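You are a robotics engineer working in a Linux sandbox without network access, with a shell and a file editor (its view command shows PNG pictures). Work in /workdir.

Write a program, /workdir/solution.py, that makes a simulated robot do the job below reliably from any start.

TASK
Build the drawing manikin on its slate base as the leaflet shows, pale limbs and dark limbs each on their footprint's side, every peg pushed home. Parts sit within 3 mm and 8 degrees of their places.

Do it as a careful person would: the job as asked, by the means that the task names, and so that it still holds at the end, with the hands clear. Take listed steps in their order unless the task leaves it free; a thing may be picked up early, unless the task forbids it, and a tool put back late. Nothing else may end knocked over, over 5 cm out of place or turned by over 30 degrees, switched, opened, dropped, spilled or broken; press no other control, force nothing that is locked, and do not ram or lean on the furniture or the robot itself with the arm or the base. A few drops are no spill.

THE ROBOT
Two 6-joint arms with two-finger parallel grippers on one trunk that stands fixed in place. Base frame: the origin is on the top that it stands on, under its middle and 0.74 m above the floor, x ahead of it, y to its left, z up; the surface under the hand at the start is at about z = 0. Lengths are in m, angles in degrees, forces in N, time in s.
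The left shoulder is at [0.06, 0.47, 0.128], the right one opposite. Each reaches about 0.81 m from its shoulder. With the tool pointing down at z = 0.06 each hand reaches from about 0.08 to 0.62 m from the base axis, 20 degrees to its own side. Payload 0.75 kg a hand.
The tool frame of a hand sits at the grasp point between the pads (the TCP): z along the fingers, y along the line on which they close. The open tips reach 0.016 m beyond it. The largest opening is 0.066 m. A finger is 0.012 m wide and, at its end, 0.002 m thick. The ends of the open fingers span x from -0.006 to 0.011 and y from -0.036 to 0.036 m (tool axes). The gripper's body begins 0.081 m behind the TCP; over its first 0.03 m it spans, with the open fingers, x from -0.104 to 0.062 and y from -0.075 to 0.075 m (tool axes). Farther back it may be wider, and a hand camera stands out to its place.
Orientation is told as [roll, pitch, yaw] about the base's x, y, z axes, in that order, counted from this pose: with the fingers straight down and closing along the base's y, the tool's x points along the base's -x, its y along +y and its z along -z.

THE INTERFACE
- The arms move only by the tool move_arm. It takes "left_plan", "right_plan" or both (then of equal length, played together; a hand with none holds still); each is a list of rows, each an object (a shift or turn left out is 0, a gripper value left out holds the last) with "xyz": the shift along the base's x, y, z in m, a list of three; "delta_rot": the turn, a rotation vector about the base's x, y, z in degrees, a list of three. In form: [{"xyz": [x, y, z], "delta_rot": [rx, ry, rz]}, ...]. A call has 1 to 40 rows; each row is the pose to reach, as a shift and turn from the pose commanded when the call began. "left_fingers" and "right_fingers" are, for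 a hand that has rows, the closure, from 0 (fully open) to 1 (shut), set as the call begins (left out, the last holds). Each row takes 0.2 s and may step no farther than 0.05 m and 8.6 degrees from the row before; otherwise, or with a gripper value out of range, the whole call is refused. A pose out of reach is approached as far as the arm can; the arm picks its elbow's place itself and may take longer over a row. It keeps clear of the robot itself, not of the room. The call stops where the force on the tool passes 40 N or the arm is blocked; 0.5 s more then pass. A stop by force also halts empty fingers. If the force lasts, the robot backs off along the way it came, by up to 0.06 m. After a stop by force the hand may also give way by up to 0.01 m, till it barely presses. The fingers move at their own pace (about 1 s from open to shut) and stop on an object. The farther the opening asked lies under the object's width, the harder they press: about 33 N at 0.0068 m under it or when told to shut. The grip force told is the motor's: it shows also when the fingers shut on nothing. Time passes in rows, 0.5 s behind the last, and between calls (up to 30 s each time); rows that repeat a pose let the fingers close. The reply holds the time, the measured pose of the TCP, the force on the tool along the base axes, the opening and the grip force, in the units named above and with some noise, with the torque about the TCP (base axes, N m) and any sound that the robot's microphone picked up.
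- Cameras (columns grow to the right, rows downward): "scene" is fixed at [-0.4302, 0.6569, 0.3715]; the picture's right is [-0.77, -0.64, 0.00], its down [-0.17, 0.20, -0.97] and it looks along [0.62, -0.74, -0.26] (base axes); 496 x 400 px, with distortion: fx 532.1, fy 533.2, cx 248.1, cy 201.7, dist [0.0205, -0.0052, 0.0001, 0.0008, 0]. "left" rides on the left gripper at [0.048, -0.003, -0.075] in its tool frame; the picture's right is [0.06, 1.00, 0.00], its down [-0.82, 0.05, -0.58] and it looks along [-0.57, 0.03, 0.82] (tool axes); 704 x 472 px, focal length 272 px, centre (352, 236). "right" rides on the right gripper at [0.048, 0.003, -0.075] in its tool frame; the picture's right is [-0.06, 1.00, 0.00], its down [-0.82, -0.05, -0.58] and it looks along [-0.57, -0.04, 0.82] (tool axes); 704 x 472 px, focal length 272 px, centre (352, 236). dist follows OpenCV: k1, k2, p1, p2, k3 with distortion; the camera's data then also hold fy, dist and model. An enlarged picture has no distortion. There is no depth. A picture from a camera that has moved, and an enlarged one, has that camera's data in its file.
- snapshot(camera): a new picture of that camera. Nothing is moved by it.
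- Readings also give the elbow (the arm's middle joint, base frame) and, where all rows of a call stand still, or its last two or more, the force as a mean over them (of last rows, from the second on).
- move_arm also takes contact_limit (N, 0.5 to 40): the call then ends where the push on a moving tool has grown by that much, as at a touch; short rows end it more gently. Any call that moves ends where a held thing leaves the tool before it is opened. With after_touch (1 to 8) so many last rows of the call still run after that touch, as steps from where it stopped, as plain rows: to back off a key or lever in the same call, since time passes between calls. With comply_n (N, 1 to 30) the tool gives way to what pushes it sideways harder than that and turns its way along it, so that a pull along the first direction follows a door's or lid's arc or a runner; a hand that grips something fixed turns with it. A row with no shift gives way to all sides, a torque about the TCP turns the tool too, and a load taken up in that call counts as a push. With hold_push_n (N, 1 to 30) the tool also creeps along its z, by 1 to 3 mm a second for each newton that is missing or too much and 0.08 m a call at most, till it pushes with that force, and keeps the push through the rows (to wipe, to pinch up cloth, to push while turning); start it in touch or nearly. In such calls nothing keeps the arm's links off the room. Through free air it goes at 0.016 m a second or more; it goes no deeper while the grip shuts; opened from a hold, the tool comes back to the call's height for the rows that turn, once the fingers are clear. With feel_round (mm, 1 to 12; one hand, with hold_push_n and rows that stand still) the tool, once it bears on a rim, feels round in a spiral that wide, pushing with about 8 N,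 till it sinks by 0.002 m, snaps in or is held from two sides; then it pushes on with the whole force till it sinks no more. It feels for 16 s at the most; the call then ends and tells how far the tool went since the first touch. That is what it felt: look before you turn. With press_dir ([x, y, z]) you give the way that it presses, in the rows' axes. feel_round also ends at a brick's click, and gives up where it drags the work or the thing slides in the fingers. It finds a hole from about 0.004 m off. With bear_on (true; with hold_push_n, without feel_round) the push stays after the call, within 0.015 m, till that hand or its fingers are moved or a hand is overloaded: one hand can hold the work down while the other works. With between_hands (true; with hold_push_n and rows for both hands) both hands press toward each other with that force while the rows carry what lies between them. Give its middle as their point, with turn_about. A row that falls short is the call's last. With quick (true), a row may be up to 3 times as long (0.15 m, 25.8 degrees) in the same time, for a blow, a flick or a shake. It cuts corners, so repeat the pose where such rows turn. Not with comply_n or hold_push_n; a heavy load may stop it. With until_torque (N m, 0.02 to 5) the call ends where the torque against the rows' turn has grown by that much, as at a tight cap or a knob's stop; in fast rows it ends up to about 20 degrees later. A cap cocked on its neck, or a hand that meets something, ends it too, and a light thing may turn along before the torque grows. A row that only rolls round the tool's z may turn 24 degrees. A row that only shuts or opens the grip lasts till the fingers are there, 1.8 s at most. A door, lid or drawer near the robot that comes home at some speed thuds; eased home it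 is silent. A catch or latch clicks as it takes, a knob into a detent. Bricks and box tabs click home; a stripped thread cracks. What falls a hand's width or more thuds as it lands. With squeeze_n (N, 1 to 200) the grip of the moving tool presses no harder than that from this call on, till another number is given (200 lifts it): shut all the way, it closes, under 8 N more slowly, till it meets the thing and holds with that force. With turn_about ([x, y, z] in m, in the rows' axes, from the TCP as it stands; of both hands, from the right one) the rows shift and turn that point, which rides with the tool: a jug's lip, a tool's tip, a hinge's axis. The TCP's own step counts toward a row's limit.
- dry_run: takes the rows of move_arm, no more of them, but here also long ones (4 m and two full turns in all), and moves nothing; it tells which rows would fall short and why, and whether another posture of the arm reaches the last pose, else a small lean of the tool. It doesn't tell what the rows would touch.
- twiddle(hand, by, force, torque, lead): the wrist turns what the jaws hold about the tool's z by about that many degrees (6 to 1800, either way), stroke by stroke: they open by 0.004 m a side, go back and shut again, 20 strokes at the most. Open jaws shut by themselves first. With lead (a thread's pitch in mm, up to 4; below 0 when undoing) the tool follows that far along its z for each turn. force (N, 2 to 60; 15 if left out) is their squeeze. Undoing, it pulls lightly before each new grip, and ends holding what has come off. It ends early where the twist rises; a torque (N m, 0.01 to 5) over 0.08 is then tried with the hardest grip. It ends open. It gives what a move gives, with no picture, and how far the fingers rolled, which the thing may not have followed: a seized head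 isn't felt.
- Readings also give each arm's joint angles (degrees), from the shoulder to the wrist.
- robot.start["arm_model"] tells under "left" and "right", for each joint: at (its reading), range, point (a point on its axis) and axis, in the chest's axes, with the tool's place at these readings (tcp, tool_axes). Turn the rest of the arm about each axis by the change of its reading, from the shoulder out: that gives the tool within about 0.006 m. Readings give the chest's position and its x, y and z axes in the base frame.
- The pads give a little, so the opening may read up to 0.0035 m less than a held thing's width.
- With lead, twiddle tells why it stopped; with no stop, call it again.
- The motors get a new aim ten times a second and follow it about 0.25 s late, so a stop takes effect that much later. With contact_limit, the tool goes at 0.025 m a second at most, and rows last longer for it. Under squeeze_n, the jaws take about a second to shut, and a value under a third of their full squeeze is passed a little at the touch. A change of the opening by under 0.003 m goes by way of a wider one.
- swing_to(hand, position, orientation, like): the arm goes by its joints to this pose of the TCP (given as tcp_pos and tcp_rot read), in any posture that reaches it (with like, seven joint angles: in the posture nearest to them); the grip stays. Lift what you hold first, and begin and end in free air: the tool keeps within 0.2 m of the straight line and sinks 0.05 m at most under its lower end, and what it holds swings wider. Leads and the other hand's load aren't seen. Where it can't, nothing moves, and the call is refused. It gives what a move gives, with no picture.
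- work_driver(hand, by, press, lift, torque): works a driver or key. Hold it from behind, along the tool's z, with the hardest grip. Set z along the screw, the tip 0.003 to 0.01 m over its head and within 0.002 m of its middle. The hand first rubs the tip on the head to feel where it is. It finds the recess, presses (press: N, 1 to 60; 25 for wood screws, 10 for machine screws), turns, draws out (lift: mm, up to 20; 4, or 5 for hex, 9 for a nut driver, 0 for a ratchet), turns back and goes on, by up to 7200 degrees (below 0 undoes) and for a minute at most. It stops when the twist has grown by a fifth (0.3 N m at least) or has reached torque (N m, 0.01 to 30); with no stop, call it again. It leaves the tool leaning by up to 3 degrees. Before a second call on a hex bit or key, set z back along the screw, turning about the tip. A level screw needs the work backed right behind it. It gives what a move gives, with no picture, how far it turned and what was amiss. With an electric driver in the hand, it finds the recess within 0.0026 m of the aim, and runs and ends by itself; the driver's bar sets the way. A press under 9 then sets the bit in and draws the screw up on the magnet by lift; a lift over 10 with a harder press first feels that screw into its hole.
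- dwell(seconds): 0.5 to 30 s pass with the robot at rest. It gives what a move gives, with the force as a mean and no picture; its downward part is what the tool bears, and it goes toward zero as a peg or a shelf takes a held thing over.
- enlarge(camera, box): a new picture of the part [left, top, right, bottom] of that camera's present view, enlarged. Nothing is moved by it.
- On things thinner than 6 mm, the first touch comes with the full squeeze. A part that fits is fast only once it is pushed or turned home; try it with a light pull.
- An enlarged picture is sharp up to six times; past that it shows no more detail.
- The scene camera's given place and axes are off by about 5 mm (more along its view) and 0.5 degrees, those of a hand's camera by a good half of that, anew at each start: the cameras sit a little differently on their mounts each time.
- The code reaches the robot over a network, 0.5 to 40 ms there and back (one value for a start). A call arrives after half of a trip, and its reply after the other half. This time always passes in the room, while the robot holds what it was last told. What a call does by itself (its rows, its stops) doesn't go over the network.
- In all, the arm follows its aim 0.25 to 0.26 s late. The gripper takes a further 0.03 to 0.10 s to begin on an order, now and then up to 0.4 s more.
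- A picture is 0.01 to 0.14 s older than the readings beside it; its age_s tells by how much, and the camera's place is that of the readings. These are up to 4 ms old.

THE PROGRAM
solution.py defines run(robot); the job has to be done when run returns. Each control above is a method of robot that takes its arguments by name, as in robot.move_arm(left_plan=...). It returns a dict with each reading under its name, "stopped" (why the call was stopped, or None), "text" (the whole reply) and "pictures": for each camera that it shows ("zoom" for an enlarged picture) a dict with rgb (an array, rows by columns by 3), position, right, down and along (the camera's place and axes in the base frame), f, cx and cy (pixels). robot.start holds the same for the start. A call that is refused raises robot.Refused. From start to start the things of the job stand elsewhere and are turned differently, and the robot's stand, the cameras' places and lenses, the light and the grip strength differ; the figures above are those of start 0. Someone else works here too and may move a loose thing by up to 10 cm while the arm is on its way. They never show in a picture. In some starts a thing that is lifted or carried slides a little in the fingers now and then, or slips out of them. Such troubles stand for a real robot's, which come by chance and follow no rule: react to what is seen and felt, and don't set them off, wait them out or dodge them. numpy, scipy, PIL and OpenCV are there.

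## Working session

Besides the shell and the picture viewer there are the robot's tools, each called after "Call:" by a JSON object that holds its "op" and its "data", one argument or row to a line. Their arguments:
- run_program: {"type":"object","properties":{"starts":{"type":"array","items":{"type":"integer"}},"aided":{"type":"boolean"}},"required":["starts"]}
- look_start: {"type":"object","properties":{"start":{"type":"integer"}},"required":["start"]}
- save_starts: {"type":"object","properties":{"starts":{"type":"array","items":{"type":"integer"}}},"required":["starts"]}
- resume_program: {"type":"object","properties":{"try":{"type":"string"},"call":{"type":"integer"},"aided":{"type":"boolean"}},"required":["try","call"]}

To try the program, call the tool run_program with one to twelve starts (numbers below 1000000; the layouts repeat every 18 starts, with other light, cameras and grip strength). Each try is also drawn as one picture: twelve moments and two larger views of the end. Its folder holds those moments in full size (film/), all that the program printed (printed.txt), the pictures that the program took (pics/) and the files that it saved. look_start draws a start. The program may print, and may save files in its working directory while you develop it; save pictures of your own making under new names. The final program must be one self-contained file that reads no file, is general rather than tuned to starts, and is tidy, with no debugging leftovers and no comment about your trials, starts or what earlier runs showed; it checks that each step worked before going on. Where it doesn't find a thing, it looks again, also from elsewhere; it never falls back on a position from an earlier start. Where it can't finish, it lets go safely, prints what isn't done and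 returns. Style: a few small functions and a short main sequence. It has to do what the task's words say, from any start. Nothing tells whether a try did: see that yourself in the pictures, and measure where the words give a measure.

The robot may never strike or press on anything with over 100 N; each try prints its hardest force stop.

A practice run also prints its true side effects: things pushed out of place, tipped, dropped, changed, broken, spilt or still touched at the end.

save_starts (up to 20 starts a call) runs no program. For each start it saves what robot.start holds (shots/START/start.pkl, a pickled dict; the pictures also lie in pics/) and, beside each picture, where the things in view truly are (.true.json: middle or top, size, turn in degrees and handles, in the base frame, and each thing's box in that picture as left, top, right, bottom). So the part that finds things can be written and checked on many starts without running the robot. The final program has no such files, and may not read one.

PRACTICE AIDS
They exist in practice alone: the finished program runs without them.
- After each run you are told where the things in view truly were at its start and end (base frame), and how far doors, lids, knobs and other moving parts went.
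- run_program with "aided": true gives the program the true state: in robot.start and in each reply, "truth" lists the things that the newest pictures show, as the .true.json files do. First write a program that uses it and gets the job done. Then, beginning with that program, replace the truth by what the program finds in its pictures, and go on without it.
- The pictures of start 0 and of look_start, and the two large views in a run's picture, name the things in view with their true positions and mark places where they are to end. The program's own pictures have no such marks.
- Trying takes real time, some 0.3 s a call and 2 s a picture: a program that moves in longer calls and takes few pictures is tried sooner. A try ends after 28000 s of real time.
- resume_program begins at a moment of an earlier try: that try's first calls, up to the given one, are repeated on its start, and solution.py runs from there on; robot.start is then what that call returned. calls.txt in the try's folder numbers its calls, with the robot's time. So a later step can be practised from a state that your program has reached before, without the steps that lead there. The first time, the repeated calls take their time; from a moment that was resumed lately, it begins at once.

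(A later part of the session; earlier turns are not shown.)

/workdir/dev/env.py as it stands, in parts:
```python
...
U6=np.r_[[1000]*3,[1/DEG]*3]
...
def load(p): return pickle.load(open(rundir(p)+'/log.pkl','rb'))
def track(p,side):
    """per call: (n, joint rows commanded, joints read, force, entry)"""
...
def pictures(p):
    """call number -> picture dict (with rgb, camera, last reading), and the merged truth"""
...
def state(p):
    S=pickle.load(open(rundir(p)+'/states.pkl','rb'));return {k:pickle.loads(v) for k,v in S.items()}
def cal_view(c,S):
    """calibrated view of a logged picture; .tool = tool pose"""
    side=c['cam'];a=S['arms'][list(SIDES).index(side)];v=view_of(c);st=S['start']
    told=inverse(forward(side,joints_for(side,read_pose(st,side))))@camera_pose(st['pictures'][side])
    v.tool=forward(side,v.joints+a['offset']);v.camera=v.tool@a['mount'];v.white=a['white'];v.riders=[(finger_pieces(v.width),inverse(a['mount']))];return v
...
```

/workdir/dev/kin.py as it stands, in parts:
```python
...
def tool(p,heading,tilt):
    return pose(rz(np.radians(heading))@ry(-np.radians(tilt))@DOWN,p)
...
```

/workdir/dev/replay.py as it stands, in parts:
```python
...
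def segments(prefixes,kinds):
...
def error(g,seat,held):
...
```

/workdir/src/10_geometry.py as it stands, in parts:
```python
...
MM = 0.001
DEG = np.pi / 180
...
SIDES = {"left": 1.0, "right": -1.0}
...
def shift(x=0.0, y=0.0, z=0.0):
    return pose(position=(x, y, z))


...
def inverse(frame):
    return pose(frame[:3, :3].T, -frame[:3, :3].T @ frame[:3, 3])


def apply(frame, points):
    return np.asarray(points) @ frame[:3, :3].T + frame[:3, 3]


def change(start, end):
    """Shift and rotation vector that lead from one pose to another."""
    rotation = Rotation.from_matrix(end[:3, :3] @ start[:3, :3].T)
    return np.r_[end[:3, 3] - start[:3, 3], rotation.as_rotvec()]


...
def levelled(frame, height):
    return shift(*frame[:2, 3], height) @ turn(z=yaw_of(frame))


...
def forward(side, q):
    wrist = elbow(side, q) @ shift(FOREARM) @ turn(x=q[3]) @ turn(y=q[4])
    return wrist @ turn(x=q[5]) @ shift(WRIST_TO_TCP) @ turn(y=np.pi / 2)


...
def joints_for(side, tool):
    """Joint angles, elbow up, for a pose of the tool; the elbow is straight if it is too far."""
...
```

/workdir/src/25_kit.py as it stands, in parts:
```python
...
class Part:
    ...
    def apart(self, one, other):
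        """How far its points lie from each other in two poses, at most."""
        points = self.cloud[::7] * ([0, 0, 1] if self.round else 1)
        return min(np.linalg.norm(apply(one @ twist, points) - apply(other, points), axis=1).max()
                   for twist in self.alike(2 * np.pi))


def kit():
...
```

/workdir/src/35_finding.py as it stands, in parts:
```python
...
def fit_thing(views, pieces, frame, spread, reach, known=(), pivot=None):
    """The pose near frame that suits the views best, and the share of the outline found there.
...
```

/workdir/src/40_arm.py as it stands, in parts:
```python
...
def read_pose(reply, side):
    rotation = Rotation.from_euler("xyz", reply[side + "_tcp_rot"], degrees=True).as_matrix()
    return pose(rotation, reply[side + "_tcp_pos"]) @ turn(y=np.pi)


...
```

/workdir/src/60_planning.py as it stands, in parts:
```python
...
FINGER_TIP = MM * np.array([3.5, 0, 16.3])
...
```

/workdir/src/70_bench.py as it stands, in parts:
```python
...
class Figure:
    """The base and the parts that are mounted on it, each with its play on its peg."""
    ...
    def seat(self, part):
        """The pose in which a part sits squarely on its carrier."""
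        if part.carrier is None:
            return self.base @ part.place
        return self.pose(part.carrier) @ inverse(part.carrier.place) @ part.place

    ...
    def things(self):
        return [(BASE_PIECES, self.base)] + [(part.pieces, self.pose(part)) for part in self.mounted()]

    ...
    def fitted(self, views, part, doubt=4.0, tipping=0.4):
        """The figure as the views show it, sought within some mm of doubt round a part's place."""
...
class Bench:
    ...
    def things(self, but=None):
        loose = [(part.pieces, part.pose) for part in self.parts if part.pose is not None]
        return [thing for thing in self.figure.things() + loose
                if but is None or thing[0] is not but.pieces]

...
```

```bash
cd /workdir && export OMP_NUM_THREADS=1; python3 dev/ov.py 038_start41 2 1 593 595 608 530; ls -la /tmp/a.png; grep -n "a.png" dev/env.py; grep "=====" runs/038_start41/dbg.txt | tail -6
```

```text
-rw-r--r-- 1 agent agent 1668513 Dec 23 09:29 /tmp/a.png
36:    cv2.imwrite('/tmp/a.png',np.vstack([np.hstack(ims[i:i+cols]) for i in range(0,len(ims),cols)])[:,:,::-1])
43:if os.path.exists('/tmp/a.png'): os.remove('/tmp/a.png')
[512] ===== dark forearm 512
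[547] ===== pale hand 547
[579] ===== dark hand 579
[627] ===== dark hand 627
[708] ===== dark hand 708
[882] ===== dark hand 882
```

View /tmp/a.png

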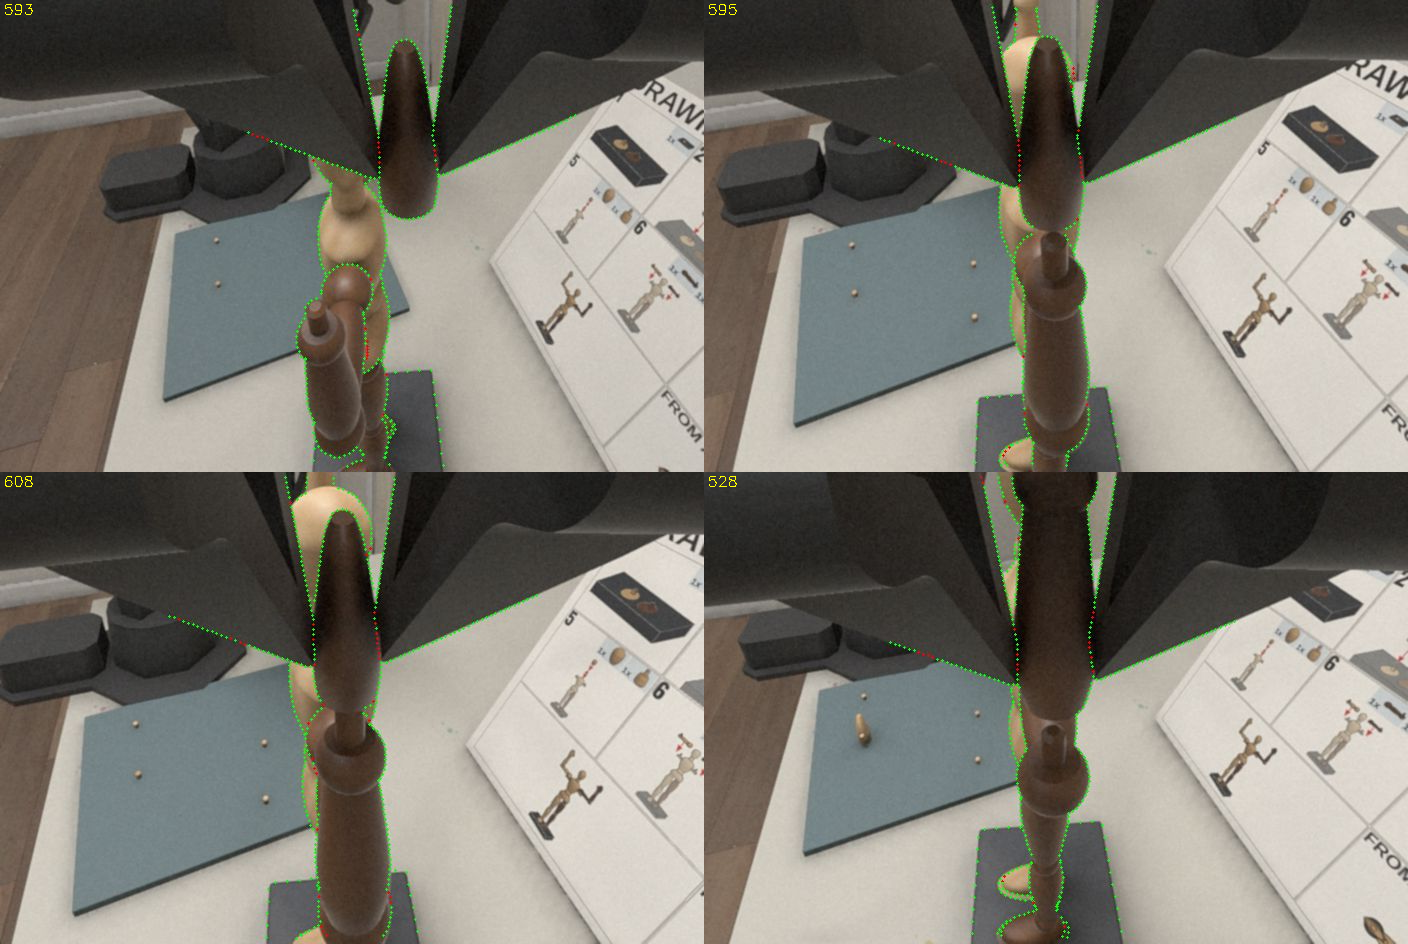

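```bash
cd /workdir && export OMP_NUM_THREADS=1; python3 dev/ov.py 038_start41 2 1 584 587 552 555; sed -n 60,232p src/30_vision.py
```

```text
def paint(view, hulls):
    """For each pixel the body and the tone that lie in front, counted from one."""
    labels = np.zeros((*view.size[::-1], 2), np.uint8)
    for number, tone, corners in hulls:
        polygon = np.round(view.pixels(corners) * 16).astype(np.int32)
        cv2.fillConvexPoly(labels, polygon, (number + 1, tone + 1), shift=4)
    return labels


def walk_round(view, corners, gap):
    """Evenly spaced points on a convex outline, with their outward normals in the picture."""
    after = np.roll(corners, -1, 0)
    sides = view.pixels(after) - view.pixels(corners)
    lengths = np.hypot(*sides.T) + 1e-9
    way = np.r_[0, np.cumsum(lengths)]
    gap = min(gap, way[-1] / 16)
    stops = np.arange(gap / 2, way[-1], gap)
    i = np.searchsorted(way, stops) - 1
    share = ((stops - way[i]) / lengths[i])[:, None]
    share = share * corners[i, 2:] / (share * corners[i, 2:] + (1 - share) * after[i, 2:])
    normals = sides[i, ::-1] * [1, -1] / lengths[i, None]
    return corners[i] + share * (after[i] - corners[i]), normals


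class Outline:
    """The points at which the bodies ought to show an edge in a view."""

    def __init__(self, view, bodies):
        hulls = silhouettes(view, bodies)
        labels = paint(view, hulls)
        rows = [np.zeros((0, 8))]
        for number, tone, corners in hulls:
            points, normals = walk_round(view, corners, 12 if TONES[tone] == "slate" else 5)
            pixels = view.pixels(points)
            framed = ((pixels > 5) & (pixels < view.size - 6)).all(1)
            points, normals, pixels = points[framed], normals[framed], pixels[framed]
            inner, near, far = (labels[tuple(np.round(pixels + d * normals).astype(int).T[::-1])]
                                for d in (-1, 2, 4))
            clear = (inner == (number + 1, tone + 1)).all(1)
            for blocker in (tone + 1, TONES.index("finger") + 1):
                clear &= (near[:, 1] != blocker) & (far[:, 1] != blocker)
            weight = edge_trust(apply(inverse(bodies[number][1]), points), TONES[tone]) * clear
            tags = np.tile([number, tone], (len(points), 1))
            rows.append(np.c_[points, normals, weight, tags][weight > 0])
        rows = np.vstack(rows)
        self.view, self.points, self.normals = view, rows[:, :3], rows[:, 3:5]
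        self.weight, self.body, self.tone = rows[:, 5], *rows[:, 6:].T.astype(int)

    def edges(self, reach):
        """Offsets along each normal, in half pixels, and how clear an edge lies at each."""
        offsets = np.arange(-reach - 4, reach + 4.1, 0.5)
        normals = self.normals[:, None, None]
        grid = (self.view.pixels(self.points)[:, None, None] + offsets[:, None, None] * normals
                + np.arange(-2, 3)[:, None] * normals[..., ::-1] * [-1, 1])
        colours = cv2.remap(self.view.image, grid.reshape(len(grid), -1, 2).astype(np.float32),
                            None, cv2.INTER_LINEAR, borderMode=cv2.BORDER_REPLICATE)
        colours = colours.reshape(*grid.shape[:3], 3).mean(2)
        slope = np.linalg.norm(gaussian_filter1d(colours, 1.6, axis=1, order=1), axis=2)
        before, here, after = slope[:, 7:-9], slope[:, 8:-8], slope[:, 9:-7]
        peak = (here > before) & (here >= maximum_filter1d(slope, 7, axis=1)[:, 8:-8])
        fine = 0.25 * (before - after) / np.minimum(before - 2 * here + after, -1e-6)
        logs = np.log(gaussian_filter1d(colours, 1.2, axis=1) + 10)
        inside, step = logs[:, 4:-12], logs[:, 4:-12] - logs[:, 12:-4]
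        contrast = step.mean(2) ** 2 + 27 * step.var(2)
        woody = np.clip((inside[..., 0] - inside[..., 2] - 0.05) / 0.2, 0.1, 1)
        # Dark wood is glossy: its rim looks grey, but still darker than a light ground.
        shaded = (self.tone[:, None] == TONES.index("dark")) & (step.mean(2) < 0)
        woody[shaded] = np.maximum(woody[shaded], 0.75)
        woody[np.isin(self.tone, [TONES.index("slate"), TONES.index("finger")])] = 1
        return offsets[8:-8] + fine * peak, peak * woody * contrast / (contrast + 0.04)

    def match(self, blur):
        """For each point the offset of the likeliest edge and the belief in it."""
        if not len(self.points):
            return np.zeros(0), np.zeros(0)
        offsets, clarity = self.edges(int(3 * blur + 1))
        belief = clarity * np.exp(-0.5 * (offsets / blur) ** 2)
        best = np.arange(len(belief)), belief.argmax(1)
        return offsets[best], belief[best]

    def levers(self):
        """How far each point moves along its normal as its body shifts and turns."""
        depth = self.points[:, 2:]
        along = -(self.normals * self.points[:, :2]).sum(1, keepdims=True) / depth
        push = np.hstack([self.normals, along]) * self.view.focal / depth
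        return np.hstack([push, np.cross(self.points, push)])


def edge_trust(local, tone):
    """Rims that may lie in their own shadow count little; of a finger only the blade counts."""
    x, _, z = local.T
    if tone == "finger":
        return 1.0 * ((z > -18 * MM) | ((x < 0.33 * z - 6 * MM) & (z > -38 * MM)))
    return np.where(z < 1.5 * MM, 0.2, 1.0) * (0.5 if tone == "slate" else 1.0)


def motions(scene, guess, spread):
    """For each view, how its bodies shift and turn with one spread of each unknown."""
    def frames(values):
        return [np.array([frame for _, frame in bodies]) for _, bodies in scene(values)]

    undo = [np.linalg.inv(stack) for stack in frames(guess)]
    tried = [frames(guess + 1e-3 * step) for step in np.diag(spread)]
    result = []
    for i, back in enumerate(undo):
        d = np.array([trial[i] for trial in tried]) @ back
        six = np.concatenate([d[..., :3, 3], d[..., [2, 0, 1], [1, 2, 0]]], axis=2) / 1e-3
        result.append(six.transpose(1, 2, 0))
    return result


def best_draw(outlines, slopes, start, reach):
    """The step, in spreads, that lays the most outline points on edges within reach."""
    clarity = np.vstack([o.edges(reach)[1] * o.weight[:, None] for o in outlines if len(o.points)])
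    few = slice(None, None, len(clarity) // 300 + 1)
    clarity, slopes = np.pad(clarity[few], ((0, 0), (1, 1))), np.vstack(slopes)[few]
    rows, random = np.arange(len(slopes)), np.random.default_rng(0)
    steps = np.zeros((1, len(start)))
    scatter = np.eye(len(start))
    for blur in reach / 8 * 0.6 ** np.arange(4):
        drawn = random.normal(size=(3000, len(start))) @ scatter.T
        steps = np.vstack([steps, steps[random.integers(len(steps), size=3000)] + drawn])
        field = gaussian_filter1d(maximum_filter1d(clarity, int(3 * blur) | 1, axis=1), 1.5 * blur)
        field[:, [0, -1]] = 0
        columns = np.clip(np.round(2 * (steps @ slopes.T + reach)) + 1, 0, 4 * reach + 2)
        score = field[rows, columns.astype(int)].mean(1) - 0.003 * ((start + steps) ** 2).sum(1)
        steps = steps[np.argsort(-score)[:25]]
        stiffness = slopes.T @ slopes / len(slopes) / (0.6 * blur) ** 2 + 2 * np.eye(len(start))
        scatter = np.linalg.cholesky(np.linalg.inv(stiffness))
    return steps[0]


def fit(scene, spread, guess=None, reach=0, blurs=(4, 2.5, 1.5, 1, 1)):
    """The unknowns that lay the outlines of a scene on the edges in its pictures.

    scene(unknowns) lists (view, bodies); the unknowns are expected within their spread of zero.
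    With a reach (pixels) the outlines are first sought that far from where they are guessed.
    """
    spread = np.asarray(spread, float)
    guess = np.zeros(len(spread)) if guess is None else np.array(guess, float)
    for blur in (None,) * bool(reach) + tuple(blurs):
        outlines = [Outline(view, bodies) for view, bodies in scene(guess)]
        if not any(len(o.points) for o in outlines):
            break
        slopes = [np.einsum("ij,ijk->ik", o.levers(), motion[o.body])
                  for o, motion in zip(outlines, motions(scene, guess, spread))]
        if blur is None:
            guess += spread * best_draw(outlines, slopes, guess / spread, reach)
            continue
        stiffness, pull = np.eye(len(spread)), -guess / spread
        for outline, slope in zip(outlines, slopes):
            offset, belief = outline.match(blur)
            weight = belief * outline.weight / blur**2
            # Blur and gloss make a body look a little fatter or thinner; that is not its distance.
            member = outline.body[:, None] == np.unique(outline.body)
            swell = (weight * slope.T) @ member / (weight @ member + 1 / SWELL**2)
            weighted = weight * (slope.T - swell @ member.T)
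            stiffness, pull = stiffness + weighted @ slope, pull + weighted @ offset
        guess += spread * np.linalg.solve(stiffness, pull)
    return guess


def support(sights, numbers):
    """The share of these bodies' outlines that lies on edges, over a list of (view, bodies)."""
    found = total = 0.0
    for view, bodies in sights:
        outline = Outline(view, bodies)
        weight = outline.weight * np.isin(outline.body, numbers)
        found, total = found + weight @ outline.match(1.2)[1], total + weight.sum()
    return found / (total + 3)
```

View /tmp/a.png

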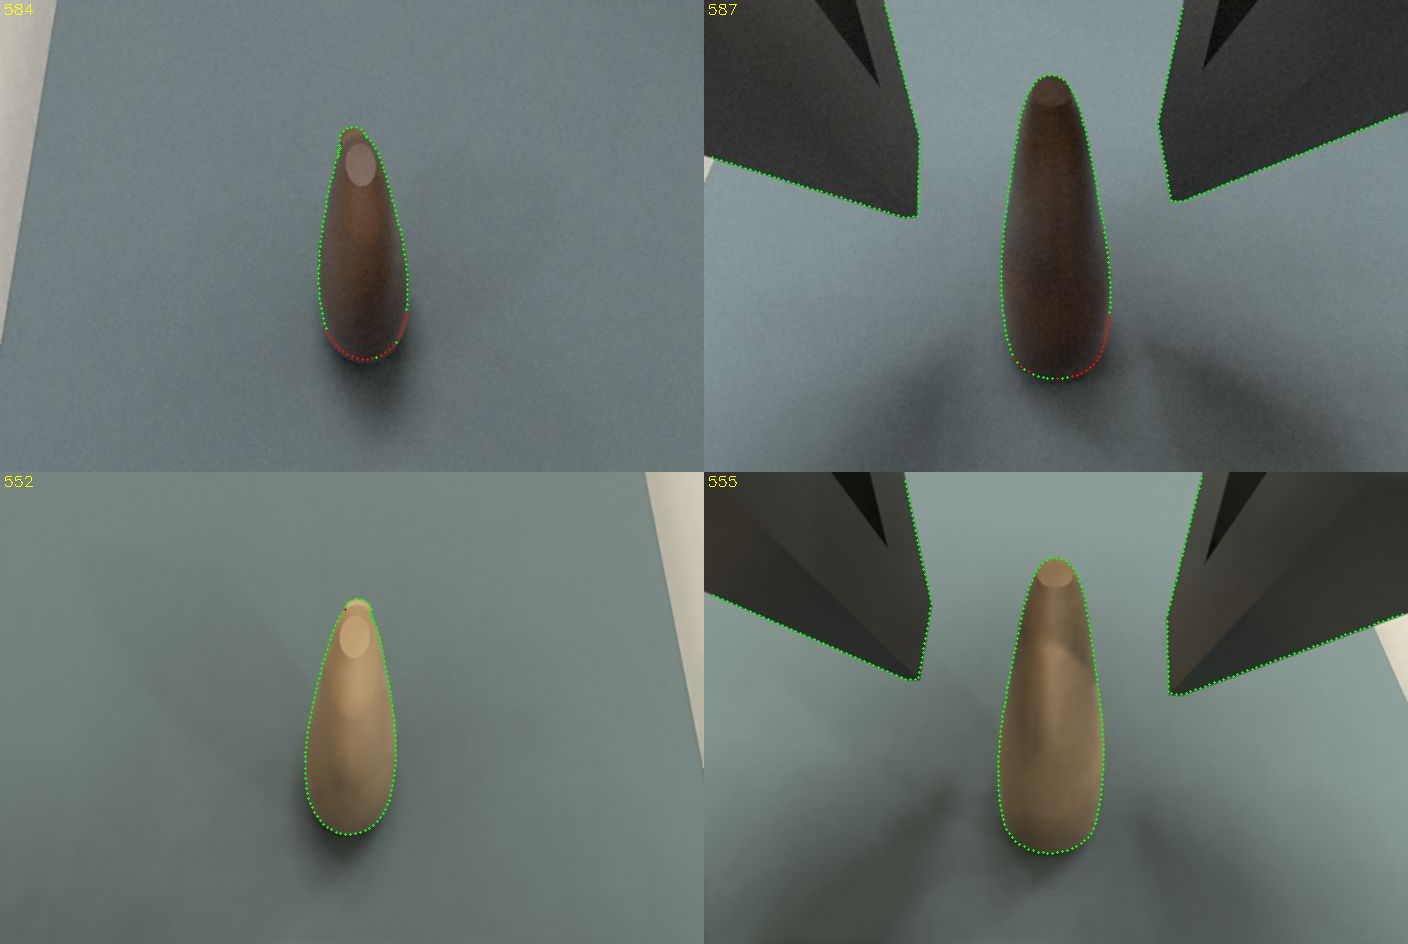

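```bash
cd /workdir && cat dev/replay.py; sed -n 1,60p dev/env.py
```

```text
"""offline replay of the estimators on logged pictures"""
exec(open('/workdir/dev/env.py').read())
import collections
def dbg(*a): pass
def nm(p): return ('%s manikin %s'%(p.tone,p.kind)) if p.place[0,3] else 'manikin '+p.kind
def mid(p): V=np.vstack([c for c,_ in p.pieces]);return (V.min(0)+V.max(0))/2
def tp(t,p): T=turn(z=t['yaw']*DEG);T[:3,3]=np.array(t['centre'])-T[:3,:3]@mid(p);return T
def segments(prefixes,kinds):
    for r in sorted(g for a in prefixes.split(',') for g in glob.glob('/workdir/runs/'+a+'*')):
        P,_,D=pictures(r);TT=[];T={t['name']:t for t in D['start']['truth']};ST=state(r);done=set()
        for l in D['log']: T=dict(T,**{t['name']:t for t in l.get('reply',{}).get('truth',[])});TT.append(T)
        for s in open(r+'/dbg.txt').read().split('=====')[1:]:
            name,k=s.split('\n')[0].strip().rsplit(' ',1);S=ST[int(k)];S.update(S.get('bench',{}));parts=kit();p=[x for x in parts if x.name==name][0]
            if p.kind not in kinds or name in done: continue
            C=collections.defaultdict(list)
            for l in s.split('\n')[1:]:
                if not l.startswith('[') or len(l.split())<2: continue
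                C[l.split()[1]].append(int(l[1:l.index(']')]))
                if '] grip' in l: side=l.split()[2]
            if len(C['figure'])<2 or len(C['locate'])!=2 or C['seen']: continue
            done.add(name)
            for x,d in zip(parts,S['parts']): x.pose=d['pose'];x.mounted=parts.index(x)<parts.index(p)
            for x in parts:
                if x.mounted: x.pose=None
            a=S['arms'][list(SIDES).index(side)]
            yield dict(r=r,P=P,S=S,C=C,parts=parts,p=p,side=side,TT=TT,text=s,view=lambda n:cal_view(P[n],S),mount=a['mount'],
                tool=lambda n:forward(side,joints_for(side,read_pose(D['log'][n-1]['reply'],side))+a['offset']))
def error(g,seat,held):
    p=g['p'];E=[]
    for n in g['C']['down']:
        m=change(seat,g['tool'](n)@held)[:3]*1e3;T=g['TT'][n-1]
        if m[2]-p.peg_length*1e3<1 or nm(p) not in T or nm(p.carrier) not in T: break
        e=change(tp(T[nm(p.carrier)],p.carrier)@inverse(p.carrier.place)@p.place,tp(T[nm(p)],p))[:3]*1e3-m
        E.append(apply(turn(z=-T['manikin base']['yaw']*DEG),e)*[-SIDES[g['side']],1,1])
    return np.mean(E,0) if E else np.full(3,np.nan)
import glob,pickle,sys,os,json
exec(''.join(open(f).read() for f in sorted(glob.glob('/workdir/src/*.py'))))
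np.set_printoptions(precision=2,suppress=True,linewidth=200)
U6=np.r_[[1000]*3,[1/DEG]*3]
def rundir(p): return p if os.path.isdir(p) else sorted(glob.glob("/workdir/runs/"+p+"*"))[0]
def load(p): return pickle.load(open(rundir(p)+'/log.pkl','rb'))
def track(p,side):
    """per call: (n, joint rows commanded, joints read, force, entry)"""
    D=load(p);cmd=read_pose(D['start'],side);out=[]
    for n,l in enumerate(D['log']):
        if 'reply' not in l: continue
        k=l['kw']
        if l['name']=='swing_to' and k['hand']==side: rows=[read_pose({side+'_tcp_pos':k['position'],side+'_tcp_rot':k['orientation']},side)]
        elif l['name']=='move_arm' and side+'_plan' in k: rows=[changed(cmd,np.r_[r['xyz'],np.radians(r['delta_rot'])]) for r in k[side+'_plan']]
        else: continue
        r=l['reply'];out.append((n+1,np.array([joints_for(side,c) for c in [cmd]+rows]),joints_for(side,read_pose(r,side)),np.array(r.get(side+'_mean force',r[side+'_contact_force'])),l));cmd=rows[-1]
    return out
def pictures(p):
    """call number -> picture dict (with rgb, camera, last reading), and the merged truth"""
    run=rundir(p);D=load(p);files=[f for f in sorted(glob.glob(run+'/pics/*.png'),key=lambda f:int(os.path.basename(f).split('_')[0])) if not os.path.basename(f).startswith('000')]
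    out={};last=D['start'];truth={t['name']:t for t in last.get('truth',[])};k=0
    for n,l in enumerate(D['log']):
        r=l.get('reply')
        if not r: continue
        if 'left_tcp_pos' in r: last=r
        truth.update({t['name']:t for t in r.get('truth',[])})
        if r['pics']: out[n+1]=dict(list(r['pics'].values())[0],file=files[k],cam=l['kw'].get('camera'),last=last,truth=dict(truth));k+=1
    return out,truth,D
def view_of(c):
    v=View(dict(c,rgb=cv2.imread(c['file'])[:,:,::-1]))
    if c['cam'] in SIDES: v.joints=joints_for(c['cam'],read_pose(c['last'],c['cam']));v.width=c['last'][c['cam']+'_width']
    return v
def show(ims,cols,sc=1):
    ims=[cv2.resize(np.clip(i,0,255).astype('u1'),None,fx=sc,fy=sc,interpolation=cv2.INTER_AREA) for i in ims];ims=[i if i.ndim==3 else np.dstack([i]*3) for i in ims]
    while len(ims)%cols: ims.append(ims[0]*0)
    cv2.imwrite('/tmp/a.png',np.vstack([np.hstack(ims[i:i+cols]) for i in range(0,len(ims),cols)])[:,:,::-1])
def overlay(view,bodies,r=1):
    im=np.clip(view.image,0,255).astype('u1').copy();o=Outline(view,bodies);b=o.match(1.2)[1]
    for p,w in zip(view.pixels(o.points),b): cv2.circle(im,(int(round(p[0])),int(round(p[1]))),r,(0,255,0) if w>0.35 else (255,0,0),-1)
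    return im
def truepose(t,pieces):
    V=np.vstack([c for c,_ in pieces]);mid=(V.min(0)+V.max(0))/2;T=turn(z=t['yaw']*DEG);T[:3,3]=np.array(t['centre'])-T[:3,:3]@mid;T[2,3]=t['foot_top_z'][0];return T
if os.path.exists('/tmp/a.png'): os.remove('/tmp/a.png')
def state(p):
    S=pickle.load(open(rundir(p)+'/states.pkl','rb'));return {k:pickle.loads(v) for k,v in S.items()}
def cal_view(c,S):
    """calibrated view of a logged picture; .tool = tool pose"""
    side=c['cam'];a=S['arms'][list(SIDES).index(side)];v=view_of(c);st=S['start']
    told=inverse(forward(side,joints_for(side,read_pose(st,side))))@camera_pose(st['pictures'][side])
    v.tool=forward(side,v.joints+a['offset']);v.camera=v.tool@a['mount'];v.white=a['white'];v.riders=[(finger_pieces(v.width),inverse(a['mount']))];return v
PARTS={p.name:p for p in kit()}
```

```bash
cd /workdir && export OMP_NUM_THREADS=1; cat > dev/hand4.py <<'EOF'
exec(open('/workdir/dev/replay.py').read())
trust0=edge_trust
def trust1(local,tone):
    return trust0(local,tone)*np.where((local[:,2]<7*MM)&(tone=='dark'),0.02,1)
R=collections.defaultdict(list)
for g in segments(sys.argv[1],('hand',)):
    p=g['p'];C=g['C']
    if p.tone!=sys.argv[2]: continue
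    v1,v2=[g['view'](n) for n in C['locate']];out=[];p0=p.pose
    n1,n2=C['figure'][:2];f1,f2=g['view'](n1),g['view'](n2);seat=None
    for variant in range(4):
        edge_trust=trust1 if variant==1 else trust0
        a=fit_thing([v1],p.pieces,p0,(5,5,2.5,.2,.2,5),60)[0]
        b=fit_thing([v2],p.pieces,a,(2,2,2.5,.2,.2,2),60)[0];two=p.apart(a,b)<3*MM
        if two and variant!=2 or variant==1: b=fit_thing([v1,v2],p.pieces,b,(2,2,2.5,.2,.2,2),20)[0]
        edge_trust=trust0
        held=inverse(g['tool'](C['width'][0]))@b;pt=np.array([0,0,.016]);held=shift(y=-apply(held,pt)[1])@held;pinch=shift(*apply(held,pt))
        if seat is None:
            for f in (f1,f2): f.riders.append((p.pieces,inverse(g['mount'])@held))
            F=Figure(g['parts'],levelled(g['S']['base'],0)).fitted([f1],p).fitted([f1,f2],p);seat=F.seat(p)
            for f in (f1,f2): f.riders.pop()
        for f,n in ((f1,n1),(f2,n2)):
            T=g['tool'](n);held=inverse(T)@fit_thing([f],p.pieces,T@held,(0.6,0.4,0.6,1.2,1.5,1.2) if variant<3 else (2,.4,2,.5,.3,.5),24,F.things(),T@pinch)[0]
        out.append(error(g,seat,held)[0])
    print(g['r'][-11:],p.name,two,np.array(out),flush=True);R[p.name].append(out)
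for k,v in R.items(): print(k,np.nanmean(v,0),np.nanstd(v,0))
EOF
(timeout 570 python3 dev/hand4.py 033,034,037 dark > /tmp/h1.txt 2>&1 & timeout 570 python3 dev/hand4.py 033,034,037 pale > /tmp/h2.txt 2>&1; wait); cat /tmp/h1.txt /tmp/h2.txt
```

```text
Traceback (most recent call last):
  File "/workdir/dev/hand4.py", line 23, in <module>
    T=g['tool'](n);held=inverse(T)@fit_thing([f],p.pieces,T@held,(0.6,0.4,0.6,1.2,1.5,1.2) if variant<3 else (2,.4,2,.5,.3,.5),24,F.things(),T@pinch)[0]
  File "<string>", line 27, in <lambda>
  File "<string>", line 747, in read_pose
KeyError: 'right_tcp_rot'
Traceback (most recent call last):
  File "/workdir/dev/hand4.py", line 23, in <module>
    T=g['tool'](n);held=inverse(T)@fit_thing([f],p.pieces,T@held,(0.6,0.4,0.6,1.2,1.5,1.2) if variant<3 else (2,.4,2,.5,.3,.5),24,F.things(),T@pinch)[0]
  File "<string>", line 27, in <lambda>
  File "<string>", line 747, in read_pose
KeyError: 'left_tcp_rot'
```

```bash
cd /workdir && export OMP_NUM_THREADS=1; sed -i "s/T=g\['tool'\](n);held=inverse(T)/T=f.tool;held=inverse(T)/" dev/hand4.py
(timeout 570 python3 dev/hand4.py 033,034,037 dark > /tmp/h1.txt 2>&1 & timeout 570 python3 dev/hand4.py 033,034,037 pale > /tmp/h2.txt 2>&1; wait); cat /tmp/h1.txt /tmp/h2.txt
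```

```text
/033_start0 dark hand False [-0.23  0.21 -0.23 -0.25]
/033_start1 dark hand True [0.75 0.22 0.72 0.31]
033_start11 dark hand True [ 0.12  0.24  0.13 -0.04]
/033_start7 dark hand False [ 0.34 -1.48  0.34 -0.27]
/034_start1 dark hand True [-0.23 -0.51 -0.09 -0.68]
034_start11 dark hand True [1.21 0.97 1.23 1.  ]
/034_start3 dark hand True [0.74 0.47 1.32 0.83]
/034_start9 dark hand True [-0.29 -0.43 -0.1  -0.11]
dark hand [ 0.3  -0.04  0.42  0.1 ] [0.52 0.7  0.57 0.54]
/033_start0 pale hand True [0.52 0.52 0.71 1.14]
/033_start1 pale hand True [-0.96 -0.96 -0.22 -0.73]
033_start11 pale hand True [-0.49 -0.49 -0.59 -0.29]
033_start12 pale hand True [-0.74 -0.74 -0.75 -1.01]
033_start15 pale hand True [-0.63 -0.63 -0.55 -0.52]
/033_start7 pale hand True [-1.11 -1.11 -1.03 -1.14]
/033_start9 pale hand True [-0.19 -0.19 -0.22 -0.  ]
/034_start0 pale hand True [0.3  0.3  0.44 0.66]
/034_start1 pale hand True [-1.34 -1.34 -0.71 -2.14]
034_start11 pale hand True [0.21 0.21 0.14 0.35]
034_start15 pale hand True [0.94 0.94 0.98 1.19]
/034_start3 pale hand True [-0.01 -0.01 -0.04 -0.15]
/034_start9 pale hand True [0.47 0.47 0.6  0.62]
037_start16 pale hand True [0.37 0.37 0.44 0.4 ]
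/037_start2 pale hand True [ 0.09  0.09  0.1  -0.12]
/037_start7 pale hand True [0.46 0.46 0.36 0.52]
pale hand [-0.13 -0.13 -0.02 -0.08] [0.65 0.65 0.57 0.86]
```

```bash
cd /workdir && for s in 42 48 52; do echo "## $s"; grep -v "] down\|] route\|] seen" runs/038_start$s/dbg.txt | grep -B5 "TROUBLE the .*\(short\|show\)\|TROUBLE.*force" | cut -c1-190; done; for s in 49 52; do grep "fallen\|examined" runs/038_start$s/dbg.txt | head -4; done
```

```text
## 42
[300] grasp err [ 0.26  0.28  0.66  0.2  -0.26 -0.05]
[301] width 36.30 38.00
[305] figure [ 1.24 -0.85  0.02 -0.11 -0.01 -0.01] 0.82 pp(0.0,-0.0,-0.1,-0.0)
[305] held [ 0.72  0.18  0.08  1.42 -0.46  1.46] 0.16
[305] held [ 4.94 -0.3  10.68 -0.16  5.33  1.61] 0.45
[305] TROUBLE the chest does not show in the hand
--
[363] costs [3.75 3.81 3.93 4.  ]
[365] grip left 25.00 [-127.47  -15.8   153.3    24.18   59.32 -139.11] [-73.04   4.77  67.42   4.6   83.55 -10.28]
[367] locate [ 0.45 -0.55 -1.06  0.19  0.02 -1.23] 0.82 0.98 
[370] locate [ 1.47  0.24  0.13  0.04 -0.05 -0.38] 0.85 0.99 
[371] NOTE move_arm {'left hand out of reach, approached as far as the arm can': "row 3 (row 3: the arm would meet the robot's body; short by 0.007 m and 0.0 degrees)"}
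[371] TROUBLE the left hand falls short
## 48
[6] mount [ 0.39 -0.66  3.11  0.23  0.04 -0.13] 0.93
[8] offsets [213.81 -59.01] [-74.54   0.    -0.22  -0.44  -2.46  -1.04  -0.01   0.     0.     0.     0.     0.     0.  ] 0.13
[9] NOTE move_arm {'left hand out of reach, approached as far as the arm can': 'row 6 (row 6: the arm is stretched; short by 0.004 m and 0.0 degrees)'}
[9] TROUBLE the left hand falls short
## 52
[341] costs [5.63 5.66 6.09 6.25]
[374] grip right 35.00 [  68.16   -5.54  141.99   10.15   77.45 -167.79] [77.98 -3.02 72.92 -4.15 75.17  6.63]
[377] locate [ 0.91 -0.13 -0.47 -0.06 -0.23 -0.17] 0.81 0.99 
[380] locate [-0.05 -0.69 -0.77 -0.01 -0.11 -1.01] 0.83 0.99 
[381] NOTE move_arm {'right hand out of reach, approached as far as the arm can': "row 2 (row 2: the arm would meet the robot's body; short by 0.004 m and 0.0 degrees)"}
[381] TROUBLE the right hand falls short
--
[760] examined dark hand 0.88 97.75 
[768] grip right 114.00 [ 78.09   5.5  130.27   3.78  28.11 167.9 ] [ 51.12  36.92  60.85 121.6  145.07 111.62]
[770] locate [-2.11  1.21  1.57 -0.08 -0.5  -0.33] 0.83 0.98 
[773] locate [ 1.83 -0.6   0.5  -0.63  0.58 -0.15] 0.79 0.95 
[774] NOTE move_arm {'stopped': 'stopped in row 4 (right hand): the force on the tool passed its limit at 43 N (the readings are from after the stop); the commanded pose is now the measured 
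[774] TROUBLE stopped in row 4 (right hand): the force on the tool passed its limit at 43 N (the readings are from after the stop); the commanded pose is now the measured one
[597] fallen dark hand 0.85 100.71 
[603] examined dark hand 0.92 98.89 
[615] fallen dark hand 0.80 76.51 
[621] examined dark hand 0.92 98.74 
[622] fallen dark forearm 0.83 0.18 
[628] examined dark forearm 0.74 0.11 
[740] fallen dark hand 0.88 99.71 
[744] examined dark hand 0.86 98.19 
```

```bash
cd /workdir && export OMP_NUM_THREADS=1; sed -n '/===== chest/,/TROUBLE/p' runs/038_start42/dbg.txt | head -12 | cut -c1-150; cat src/50_calibration.py | sed -n 1,200p | tail -62; python3 dev/ov.py 038_start42 2 0.7 299 305 && cp /tmp/a.png /tmp/a1.png;  python3 dev/ov.py 038_start52 2 0.7 770 773; python3 -c "
import cv2,numpy as np;cv2.imwrite('/tmp/a.png',np.vstack([cv2.imread('/tmp/a1.png'),cv2.imread('/tmp/a.png')]))"
```

```text
[289] ===== chest 289
[289] costs [3.03 3.03 3.94 3.94]
[291] grip right 35.00 [  34.63    8.35  123.05   19.22   79.28 -154.42] [ 66.38  15.5   64.06  21.1   71.88 -37.73]
[291] route 0.00 22.00 114.00
[292] route 0.00 22.00 114.00
[294] locate [ 0.69  1.17  0.31  0.11  0.07 -0.06] 0.91 0.99 
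[297] locate [ 0.11 -0.25 -0.49  0.02 -0.33 -0.03] 0.88 0.98 
[300] grasp err [ 0.26  0.28  0.66  0.2  -0.26 -0.05]
[301] width 36.30 38.00
[302] route 0.00 22.00 114.00
[305] figure [ 1.24 -0.85  0.02 -0.11 -0.01 -0.01] 0.82 pp(0.0,-0.0,-0.1,-0.0)
[305] held [ 0.72  0.18  0.08  1.42 -0.46  1.46] 0.16
    six = fit(scene, np.multiply((3, 3, 3, 0.4, 0.4, 0.4), MM_DEG), reach=24)
    dbg('mount',six*U6,support(scene(six), [0]))
    if support(scene(six), [0]) < 0.5:
        raise Trouble(f"the {arm.side} camera does not show the fingers")
    arm.mount, arm.white = arm.told_mount @ nudge(six), white_of(views[-1])


def sight_base(arm, point, away=0.33, swerve=0.0, tilt=0.0):
    """Looks for the base round a point: the joints' readings and its pose in the tool's frame."""
    arm.goal = arm.pose
    arm.go(vantage(arm.side, point, swerve, tilt, away), step=30 * MM)
    base = see_base(arm.look())
    return None if base is None else (arm, arm.joints, inverse(arm.pose) @ base)


def solve_offsets(arms, sightings):
    """Sets the joints' offsets with which all sightings show one level base; gives that base."""
    def seen(arm, joints, base):
        return forward(arm.side, joints + arm.offset) @ base

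    def misses(values):
        for arm, offset in zip(arms, values[3:].reshape(-1, 6)):
            arm.offset = offset
        base = shift(*values[:2]) @ turn(z=values[2])
        errors = [change(base, seen(*sighting)) / MM_DEG for sighting in sightings]
        return np.append(np.divide(errors, (1.5, 1.5, 1.5, 0.5, 0.5, 0.3)), values[3:] / (2.5 * DEG))

    last = seen(*sightings[-1])
    start = np.r_[last[:2, 3], yaw_of(last), np.ravel([arm.offset for arm in arms])]
    values = least_squares(misses, start, loss="soft_l1").x
    dbg('offsets',values[:2]*1000,values[2:]/DEG,np.abs(misses(values)[:-12]).max())
    if np.abs(misses(values)).max() > 5:
        raise Trouble("the views of the base do not agree")
    return shift(*values[:2]) @ turn(z=values[2])


def calibrate(arms):
    """Measures the errors of both cameras and arms on the bare base; gives the base's pose."""
    sightings = []
    for arm in arms:
        arm.offset = np.zeros(6)
        arm.swing(rest_pose(arm.side))
    for arm in arms:
        calibrate_mount(arm)
        places = [WORK_SPOT + (x, y * SIDES[arm.side], 0)
                  for x, y in ((0, 0.05), (0, -0.04), (0, 0.14), (0.08, 0.05), (-0.07, 0.05))]
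        sighting = next(filter(None, (sight_base(arm, place) for place in places)), None)
        if sighting is None:
            raise Trouble("the base is not in sight")
        sightings.append(sighting)
        base = solve_offsets(arms, sightings)
        for swerve, tilt, away in CALIBRATION_VIEWS:
            sighting = sight_base(arm, base[:3, 3], away, swerve * DEG, tilt * DEG)
            if sighting is not None:
                sightings.append(sighting)
                base = solve_offsets(arms, sightings)
        arm.go(rest_pose(arm.side), step=30 * MM)
        if sum(sighting[0] is arm for sighting in sightings) < 5:
            raise Trouble("the base showed in too few views")
    return base
```

View /tmp/a.png

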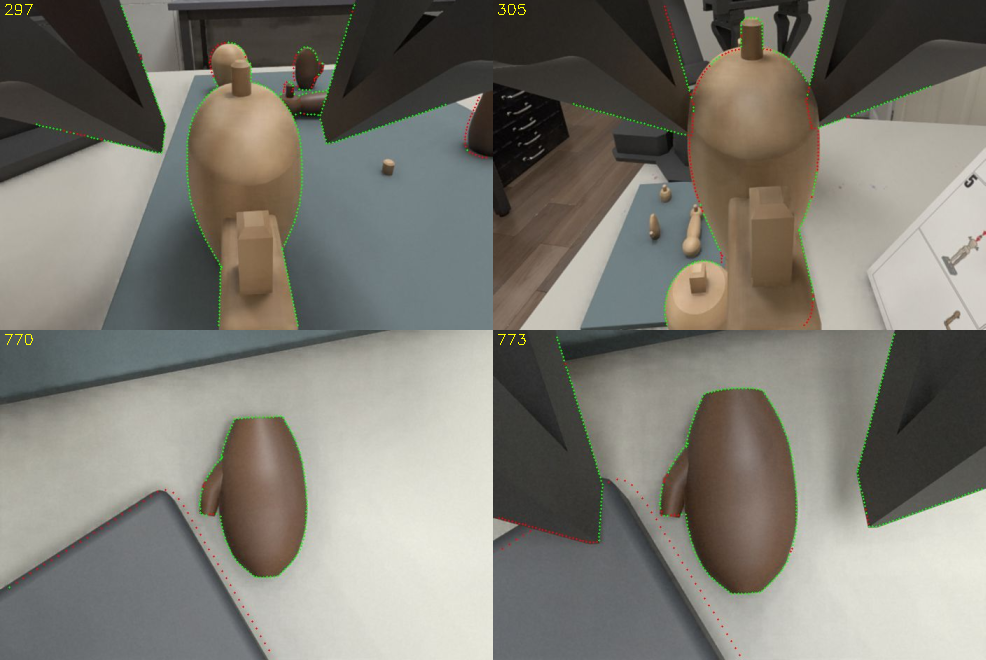

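```bash
cd /workdir && export OMP_NUM_THREADS=1; sed -n 1,32p src/50_calibration.py; sed -n '/^JOINT_RANGE/,/^$/p;/^def joints_for/,/^$/p' src/10_geometry.py; cat > /tmp/q.py <<'EOF'
exec(open('/workdir/dev/env.py').read())
for n,rows,j,f,l in track('038_start48','left')[:7]: print(n,np.round(rows[-1]/DEG),np.round(rows[:,2].min()/DEG), np.round(j/DEG))
import collections
G=[]
for r in glob.glob('/workdir/runs/038*'):
    for s in SIDES:
        c=0
        for l in load(r)['log']:
            c=l['kw'].get(s+'_fingers',c)
            if s+'_grip_force' in l.get('reply',{}): G.append((c,l['reply'][s+'_grip_force'],l['reply'][s+'_width']))
        print(r[-7:],s,np.round(min(rows[:,2].min() for n,rows,j,f,l in track(r,s) if n<40)/DEG),end='; ')
G=np.array(G);print();print(np.percentile(G[G[:,0]<.99,1],[50,99,99.9,100]),np.percentile(G[G[:,0]>.99,1],[0,1,50,100]))
EOF
python3 /tmp/q.py
```

```text
# ---------------------------------------------------------------- calibration

WORK_SPOT = np.array([0.17, 0.0, 0.02])  # where the hands look first: between the arms, ahead
# Views of the base: turn away from the arm's plane and tilt in degrees, and distance.
CALIBRATION_VIEWS = [(0, -5, 0.24), (55, 15, 0.27), (0, 35, 0.28), (-55, 15, 0.27), (0, 28, 0.38)]


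def bearing(side, point):
    return np.arctan2(*(point - shoulder(side))[1::-1])


def vantage(side, point, swerve=0.0, tilt=0.0, away=0.3):
    """A pose of the tool in which its camera has a point in plain view."""
    ahead = away * np.array([-np.sin(12 * DEG), 0, np.cos(12 * DEG)]) + [0.048, 0, -0.075]
    return tool_pose(point, bearing(side, point) + swerve, tilt) @ shift(*-ahead)


def rest_pose(side):
    return tool_pose((0.2, 0.33 * SIDES[side], 0.25), -45 * DEG * SIDES[side], 0)


def calibrate_mount(arm):
    """Finds how the camera sits on the hand, from the outlines of the fingers."""
    views = []
    for opening in (20 * MM, OPEN):
        arm.grip(opening)
        views.append(arm.look(box=[18, 0, 686, 448]))

    def scene(six):
        return [(view, [(view.riders[0][0], inverse(arm.told_mount @ nudge(six)))])
                for view in views]

JOINT_RANGE = np.radians([[-170, -100, 20, -170, 12, -170], [170, 67, 172, 170, 122, 170]])

def joints_for(side, tool):
    """Joint angles, elbow up, for a pose of the tool; the elbow is straight if it is too far."""
    x, y, z = tool[:3, 3] - WRIST_TO_TCP * tool[:3, 2] - shoulder(side)
    reach, upper = np.linalg.norm([x, y, z]), np.linalg.norm(UPPER_ARM)
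    crank = np.arctan2(UPPER_ARM[0], UPPER_ARM[2])
    cosines = [(upper**2 + reach**2 - FOREARM**2) / (2 * upper * reach),
               (upper**2 + FOREARM**2 - reach**2) / (2 * upper * FOREARM)]
    at_shoulder, at_elbow = np.arccos(np.clip(cosines, -1, 1))
    waist = np.arctan2(y, x)
    lift = np.arctan2(np.hypot(x, y), z) - at_shoulder - crank
    bend = np.pi - at_elbow + crank
    m = (turn(z=waist) @ turn(y=lift + bend - np.pi / 2)).T @ tool @ turn(y=-np.pi / 2)
    return np.array([waist, lift, bend, np.arctan2(m[1, 0], -m[2, 0]),
                     np.arccos(np.clip(m[0, 0], -1, 1)), np.arctan2(m[0, 1], m[0, 2])])

1 [-45. -31. 114.   0.  96.   0.] 53.0 [-45. -31. 114.   0.  96.  -0.]
3 [-45. -31. 114.   0.  96.   0.] 114.0 [-45. -31. 114.  -0.  96.   0.]
5 [-45. -31. 114.   0.  96.   0.] 114.0 [-45. -31. 114.   0.  96.  -0.]
7 [-75.  11.  66.  -0. 101.   0.] 66.0 [-75.  12.  67.  -0. 101.   0.]
9 [-74.  57.  12.   3. 117.  -0.] 12.0 [-74.  52.  17.   2. 116.  -0.]
10 [-45. -31. 114.  -0.  96.   0.] 12.0 [-45. -30. 114.  -0.  96.   0.]
12 [-45. -31. 114.  -0.  96.   0.] 114.0 [-45. -31. 114.  -0.  96.  -0.]
start46 left 12.0; start46 right 66.0; start38 left 12.0; start38 right 66.0; start44 left 60.0; start44 right 50.0; start42 left 66.0; start42 right 22.0; start41 left 66.0; start41 right 33.0; start48 left 12.0; start48 right 66.0; start52 left 30.0; start52 right 66.0; start53 left 65.0; start53 right 40.0; start40 left 66.0; start40 right 30.0; start49 left 51.0; start49 right 47.0; start43 left 57.0; start43 right 55.0; start50 left 56.0; start50 right 24.0; 
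[0.1 0.2 0.3 0.9] [ 0.8 22.6 28.8 33.8]
```

```bash
cd /workdir && export OMP_NUM_THREADS=1; cat > dev/slide1.py <<'EOF'
exec(open('/workdir/dev/env.py').read())
R='038_start42';S=state(R)[289];P,_,D=pictures(R);parts=kit();p=parts[7];print(p.name)
for x in parts[:7]: x.mounted=True
V=lambda n:cal_view(P[n],S);a=S['arms'][1];tool=lambda n:forward('right',joints_for('right',read_pose(D['log'][n-1]['reply'],'right'))+a['offset'])
b=fit_thing([V(297)],p.pieces,S['parts'][7]['pose'],(5,5,2.5,.2,.2,5),60)[0]
held=inverse(tool(301))@b;pinch=shift(*FINGER_TIP)@shift(z=-8*MM);v=V(305);F=Figure(parts,S['base'])
frame=v.tool@held
for spread,reach in [((5, 1, 5, 6, 15, 8), 100)]*3:
    frame,share=fit_thing([v],p.pieces,frame,spread,reach,F.things(),v.tool@pinch)
    print(change(np.eye(4),inverse(pinch)@inverse(v.tool)@frame@inverse(held)@pinch)*U6,share)
for spread,reach in [((8, 1, 8, 3, 15, 3), 100),((8, 1, 8, 3, 15, 3), 160),((8, 1, 8, 2, 6, 2), 100),((5, 1, 5, 2, 15, 2), 100)]:
    frame,share=fit_thing([v],p.pieces,v.tool@held,spread,reach,F.things(),v.tool@pinch)
    print(spread,reach,change(np.eye(4),inverse(pinch)@inverse(v.tool)@frame@inverse(held)@pinch)*U6,share)
EOF
python3 dev/slide1.py; grep -h "] held" runs/03[3-8]*/dbg.txt | awk '{gsub(/[][]/," "); if ($NF<0.6 || $3>1.2||$3<-1.2||$5>1.2||$5<-1.2||$7>2.5||$7<-2.5) print}' | head -30
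```

```text
chest
[ 4.74  0.09 10.94  0.11  6.44  1.72] 0.3780586871126552
[ 5.59  0.39  9.39 -0.87  1.    0.72] 0.7953116307781279
[ 5.67  0.42  9.27 -0.95  0.57  0.62] 0.8164950718958798
(8, 1, 8, 3, 15, 3) 100 [ 4.77  0.04 10.93  0.1   6.43  1.76] 0.3921484841383503
(8, 1, 8, 3, 15, 3) 160 [ 5.51  0.38  9.56 -0.78  1.45  0.8 ] 0.7567370210344166
(8, 1, 8, 2, 6, 2) 100 [ 4.71  0.06 11.04  0.13  6.4   1.72] 0.3694896806913435
(5, 1, 5, 2, 15, 2) 100 [ 4.96  0.16 10.65 -0.13  4.89  1.46] 0.45015503878098373
 448  held   0.39  0.1  -1.36 -0.53 -0.7  -0.39  0.85
 359  held  -0.22  0.04  1.63 -0.17 -2.38  0.05  0.82
 623  held   0.1  -0.01 -1.34 -0.28 -0.66  0.23  0.69
 354  held   1.54  0.02 -0.94  0.19 -0.43 -0.13  0.85
 162  held   0.07 -0.15 -1.37 -0.53  0.5   0.2   0.75
 491  held  -0.57  0.14  0.31 -0.62  3.23  0.1   0.88
 166  held   0.23 -0.16 -1.36 -0.52 -0.02  0.26  0.72
 447  held   0.66  0.02 -1.63 -0.41 -0.27 -1.44  0.75
 464  held   0.98  0.01 -1.32 -0.27 -0.26 -0.42  0.80
 99  held  -1.22  0.    0.83 -0.12 -0.16 -0.36  0.84
 561  held   0.45  0.09  0.25 -0.26  0.05  0.13  0.47
 561  held   1.65  0.09  0.29 -0.54  3.59 -0.27  0.59
 96  held  -1.66  0.04  0.57 -0.72 -0.13 -1.27  0.85
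 232  held  -0.39  0.03  0.34  0.1   0.07 -0.04  0.57
 223  held  -0.44  0.05  0.03  0.1   0.17 -0.05  0.56
 593  held   0.09  0.05  0.    0.52  0.26 -0.47  0.59
 682  held  -0.11  0.11  0.08 -0.15  0.48 -0.44  0.31
 682  held  -0.95  0.22  1.43 -2.12 20.51 -3.03  0.29
 461  held   0.84  0.54  0.35  0.55 -0.41  1.94  0.18
 461  held   4.06 -0.01 10.98  0.6  -0.32  0.32  0.87
 231  held  -0.07 -0.05 -0.15  0.02 -0.26  0.17  0.59
 264  held   1.26  0.08  0.24  0.62  0.67 -0.29  0.21
 264  held   2.41  0.1   4.27  1.88 -0.1  -0.95  0.82
 305  held   0.72  0.18  0.08  1.42 -0.46  1.46  0.16
 305  held   4.94 -0.3  10.68 -0.16  5.33  1.61  0.45
 435  held  -0.03  0.09 -0.09  0.62 -4.19  1.59  0.79
 226  held  -0.04 -0.12  0.29  0.73  0.93 -0.16  0.46
 226  held  -0.1   0.05  3.2   1.79  3.6  -1.81  0.70
 165  held  -0.15 -0.14 -0.6  -0.61  0.33  0.09  0.59
 409  held   0.07 -0.02 -0.21 -0.61 -3.21 -0.88  0.86
```

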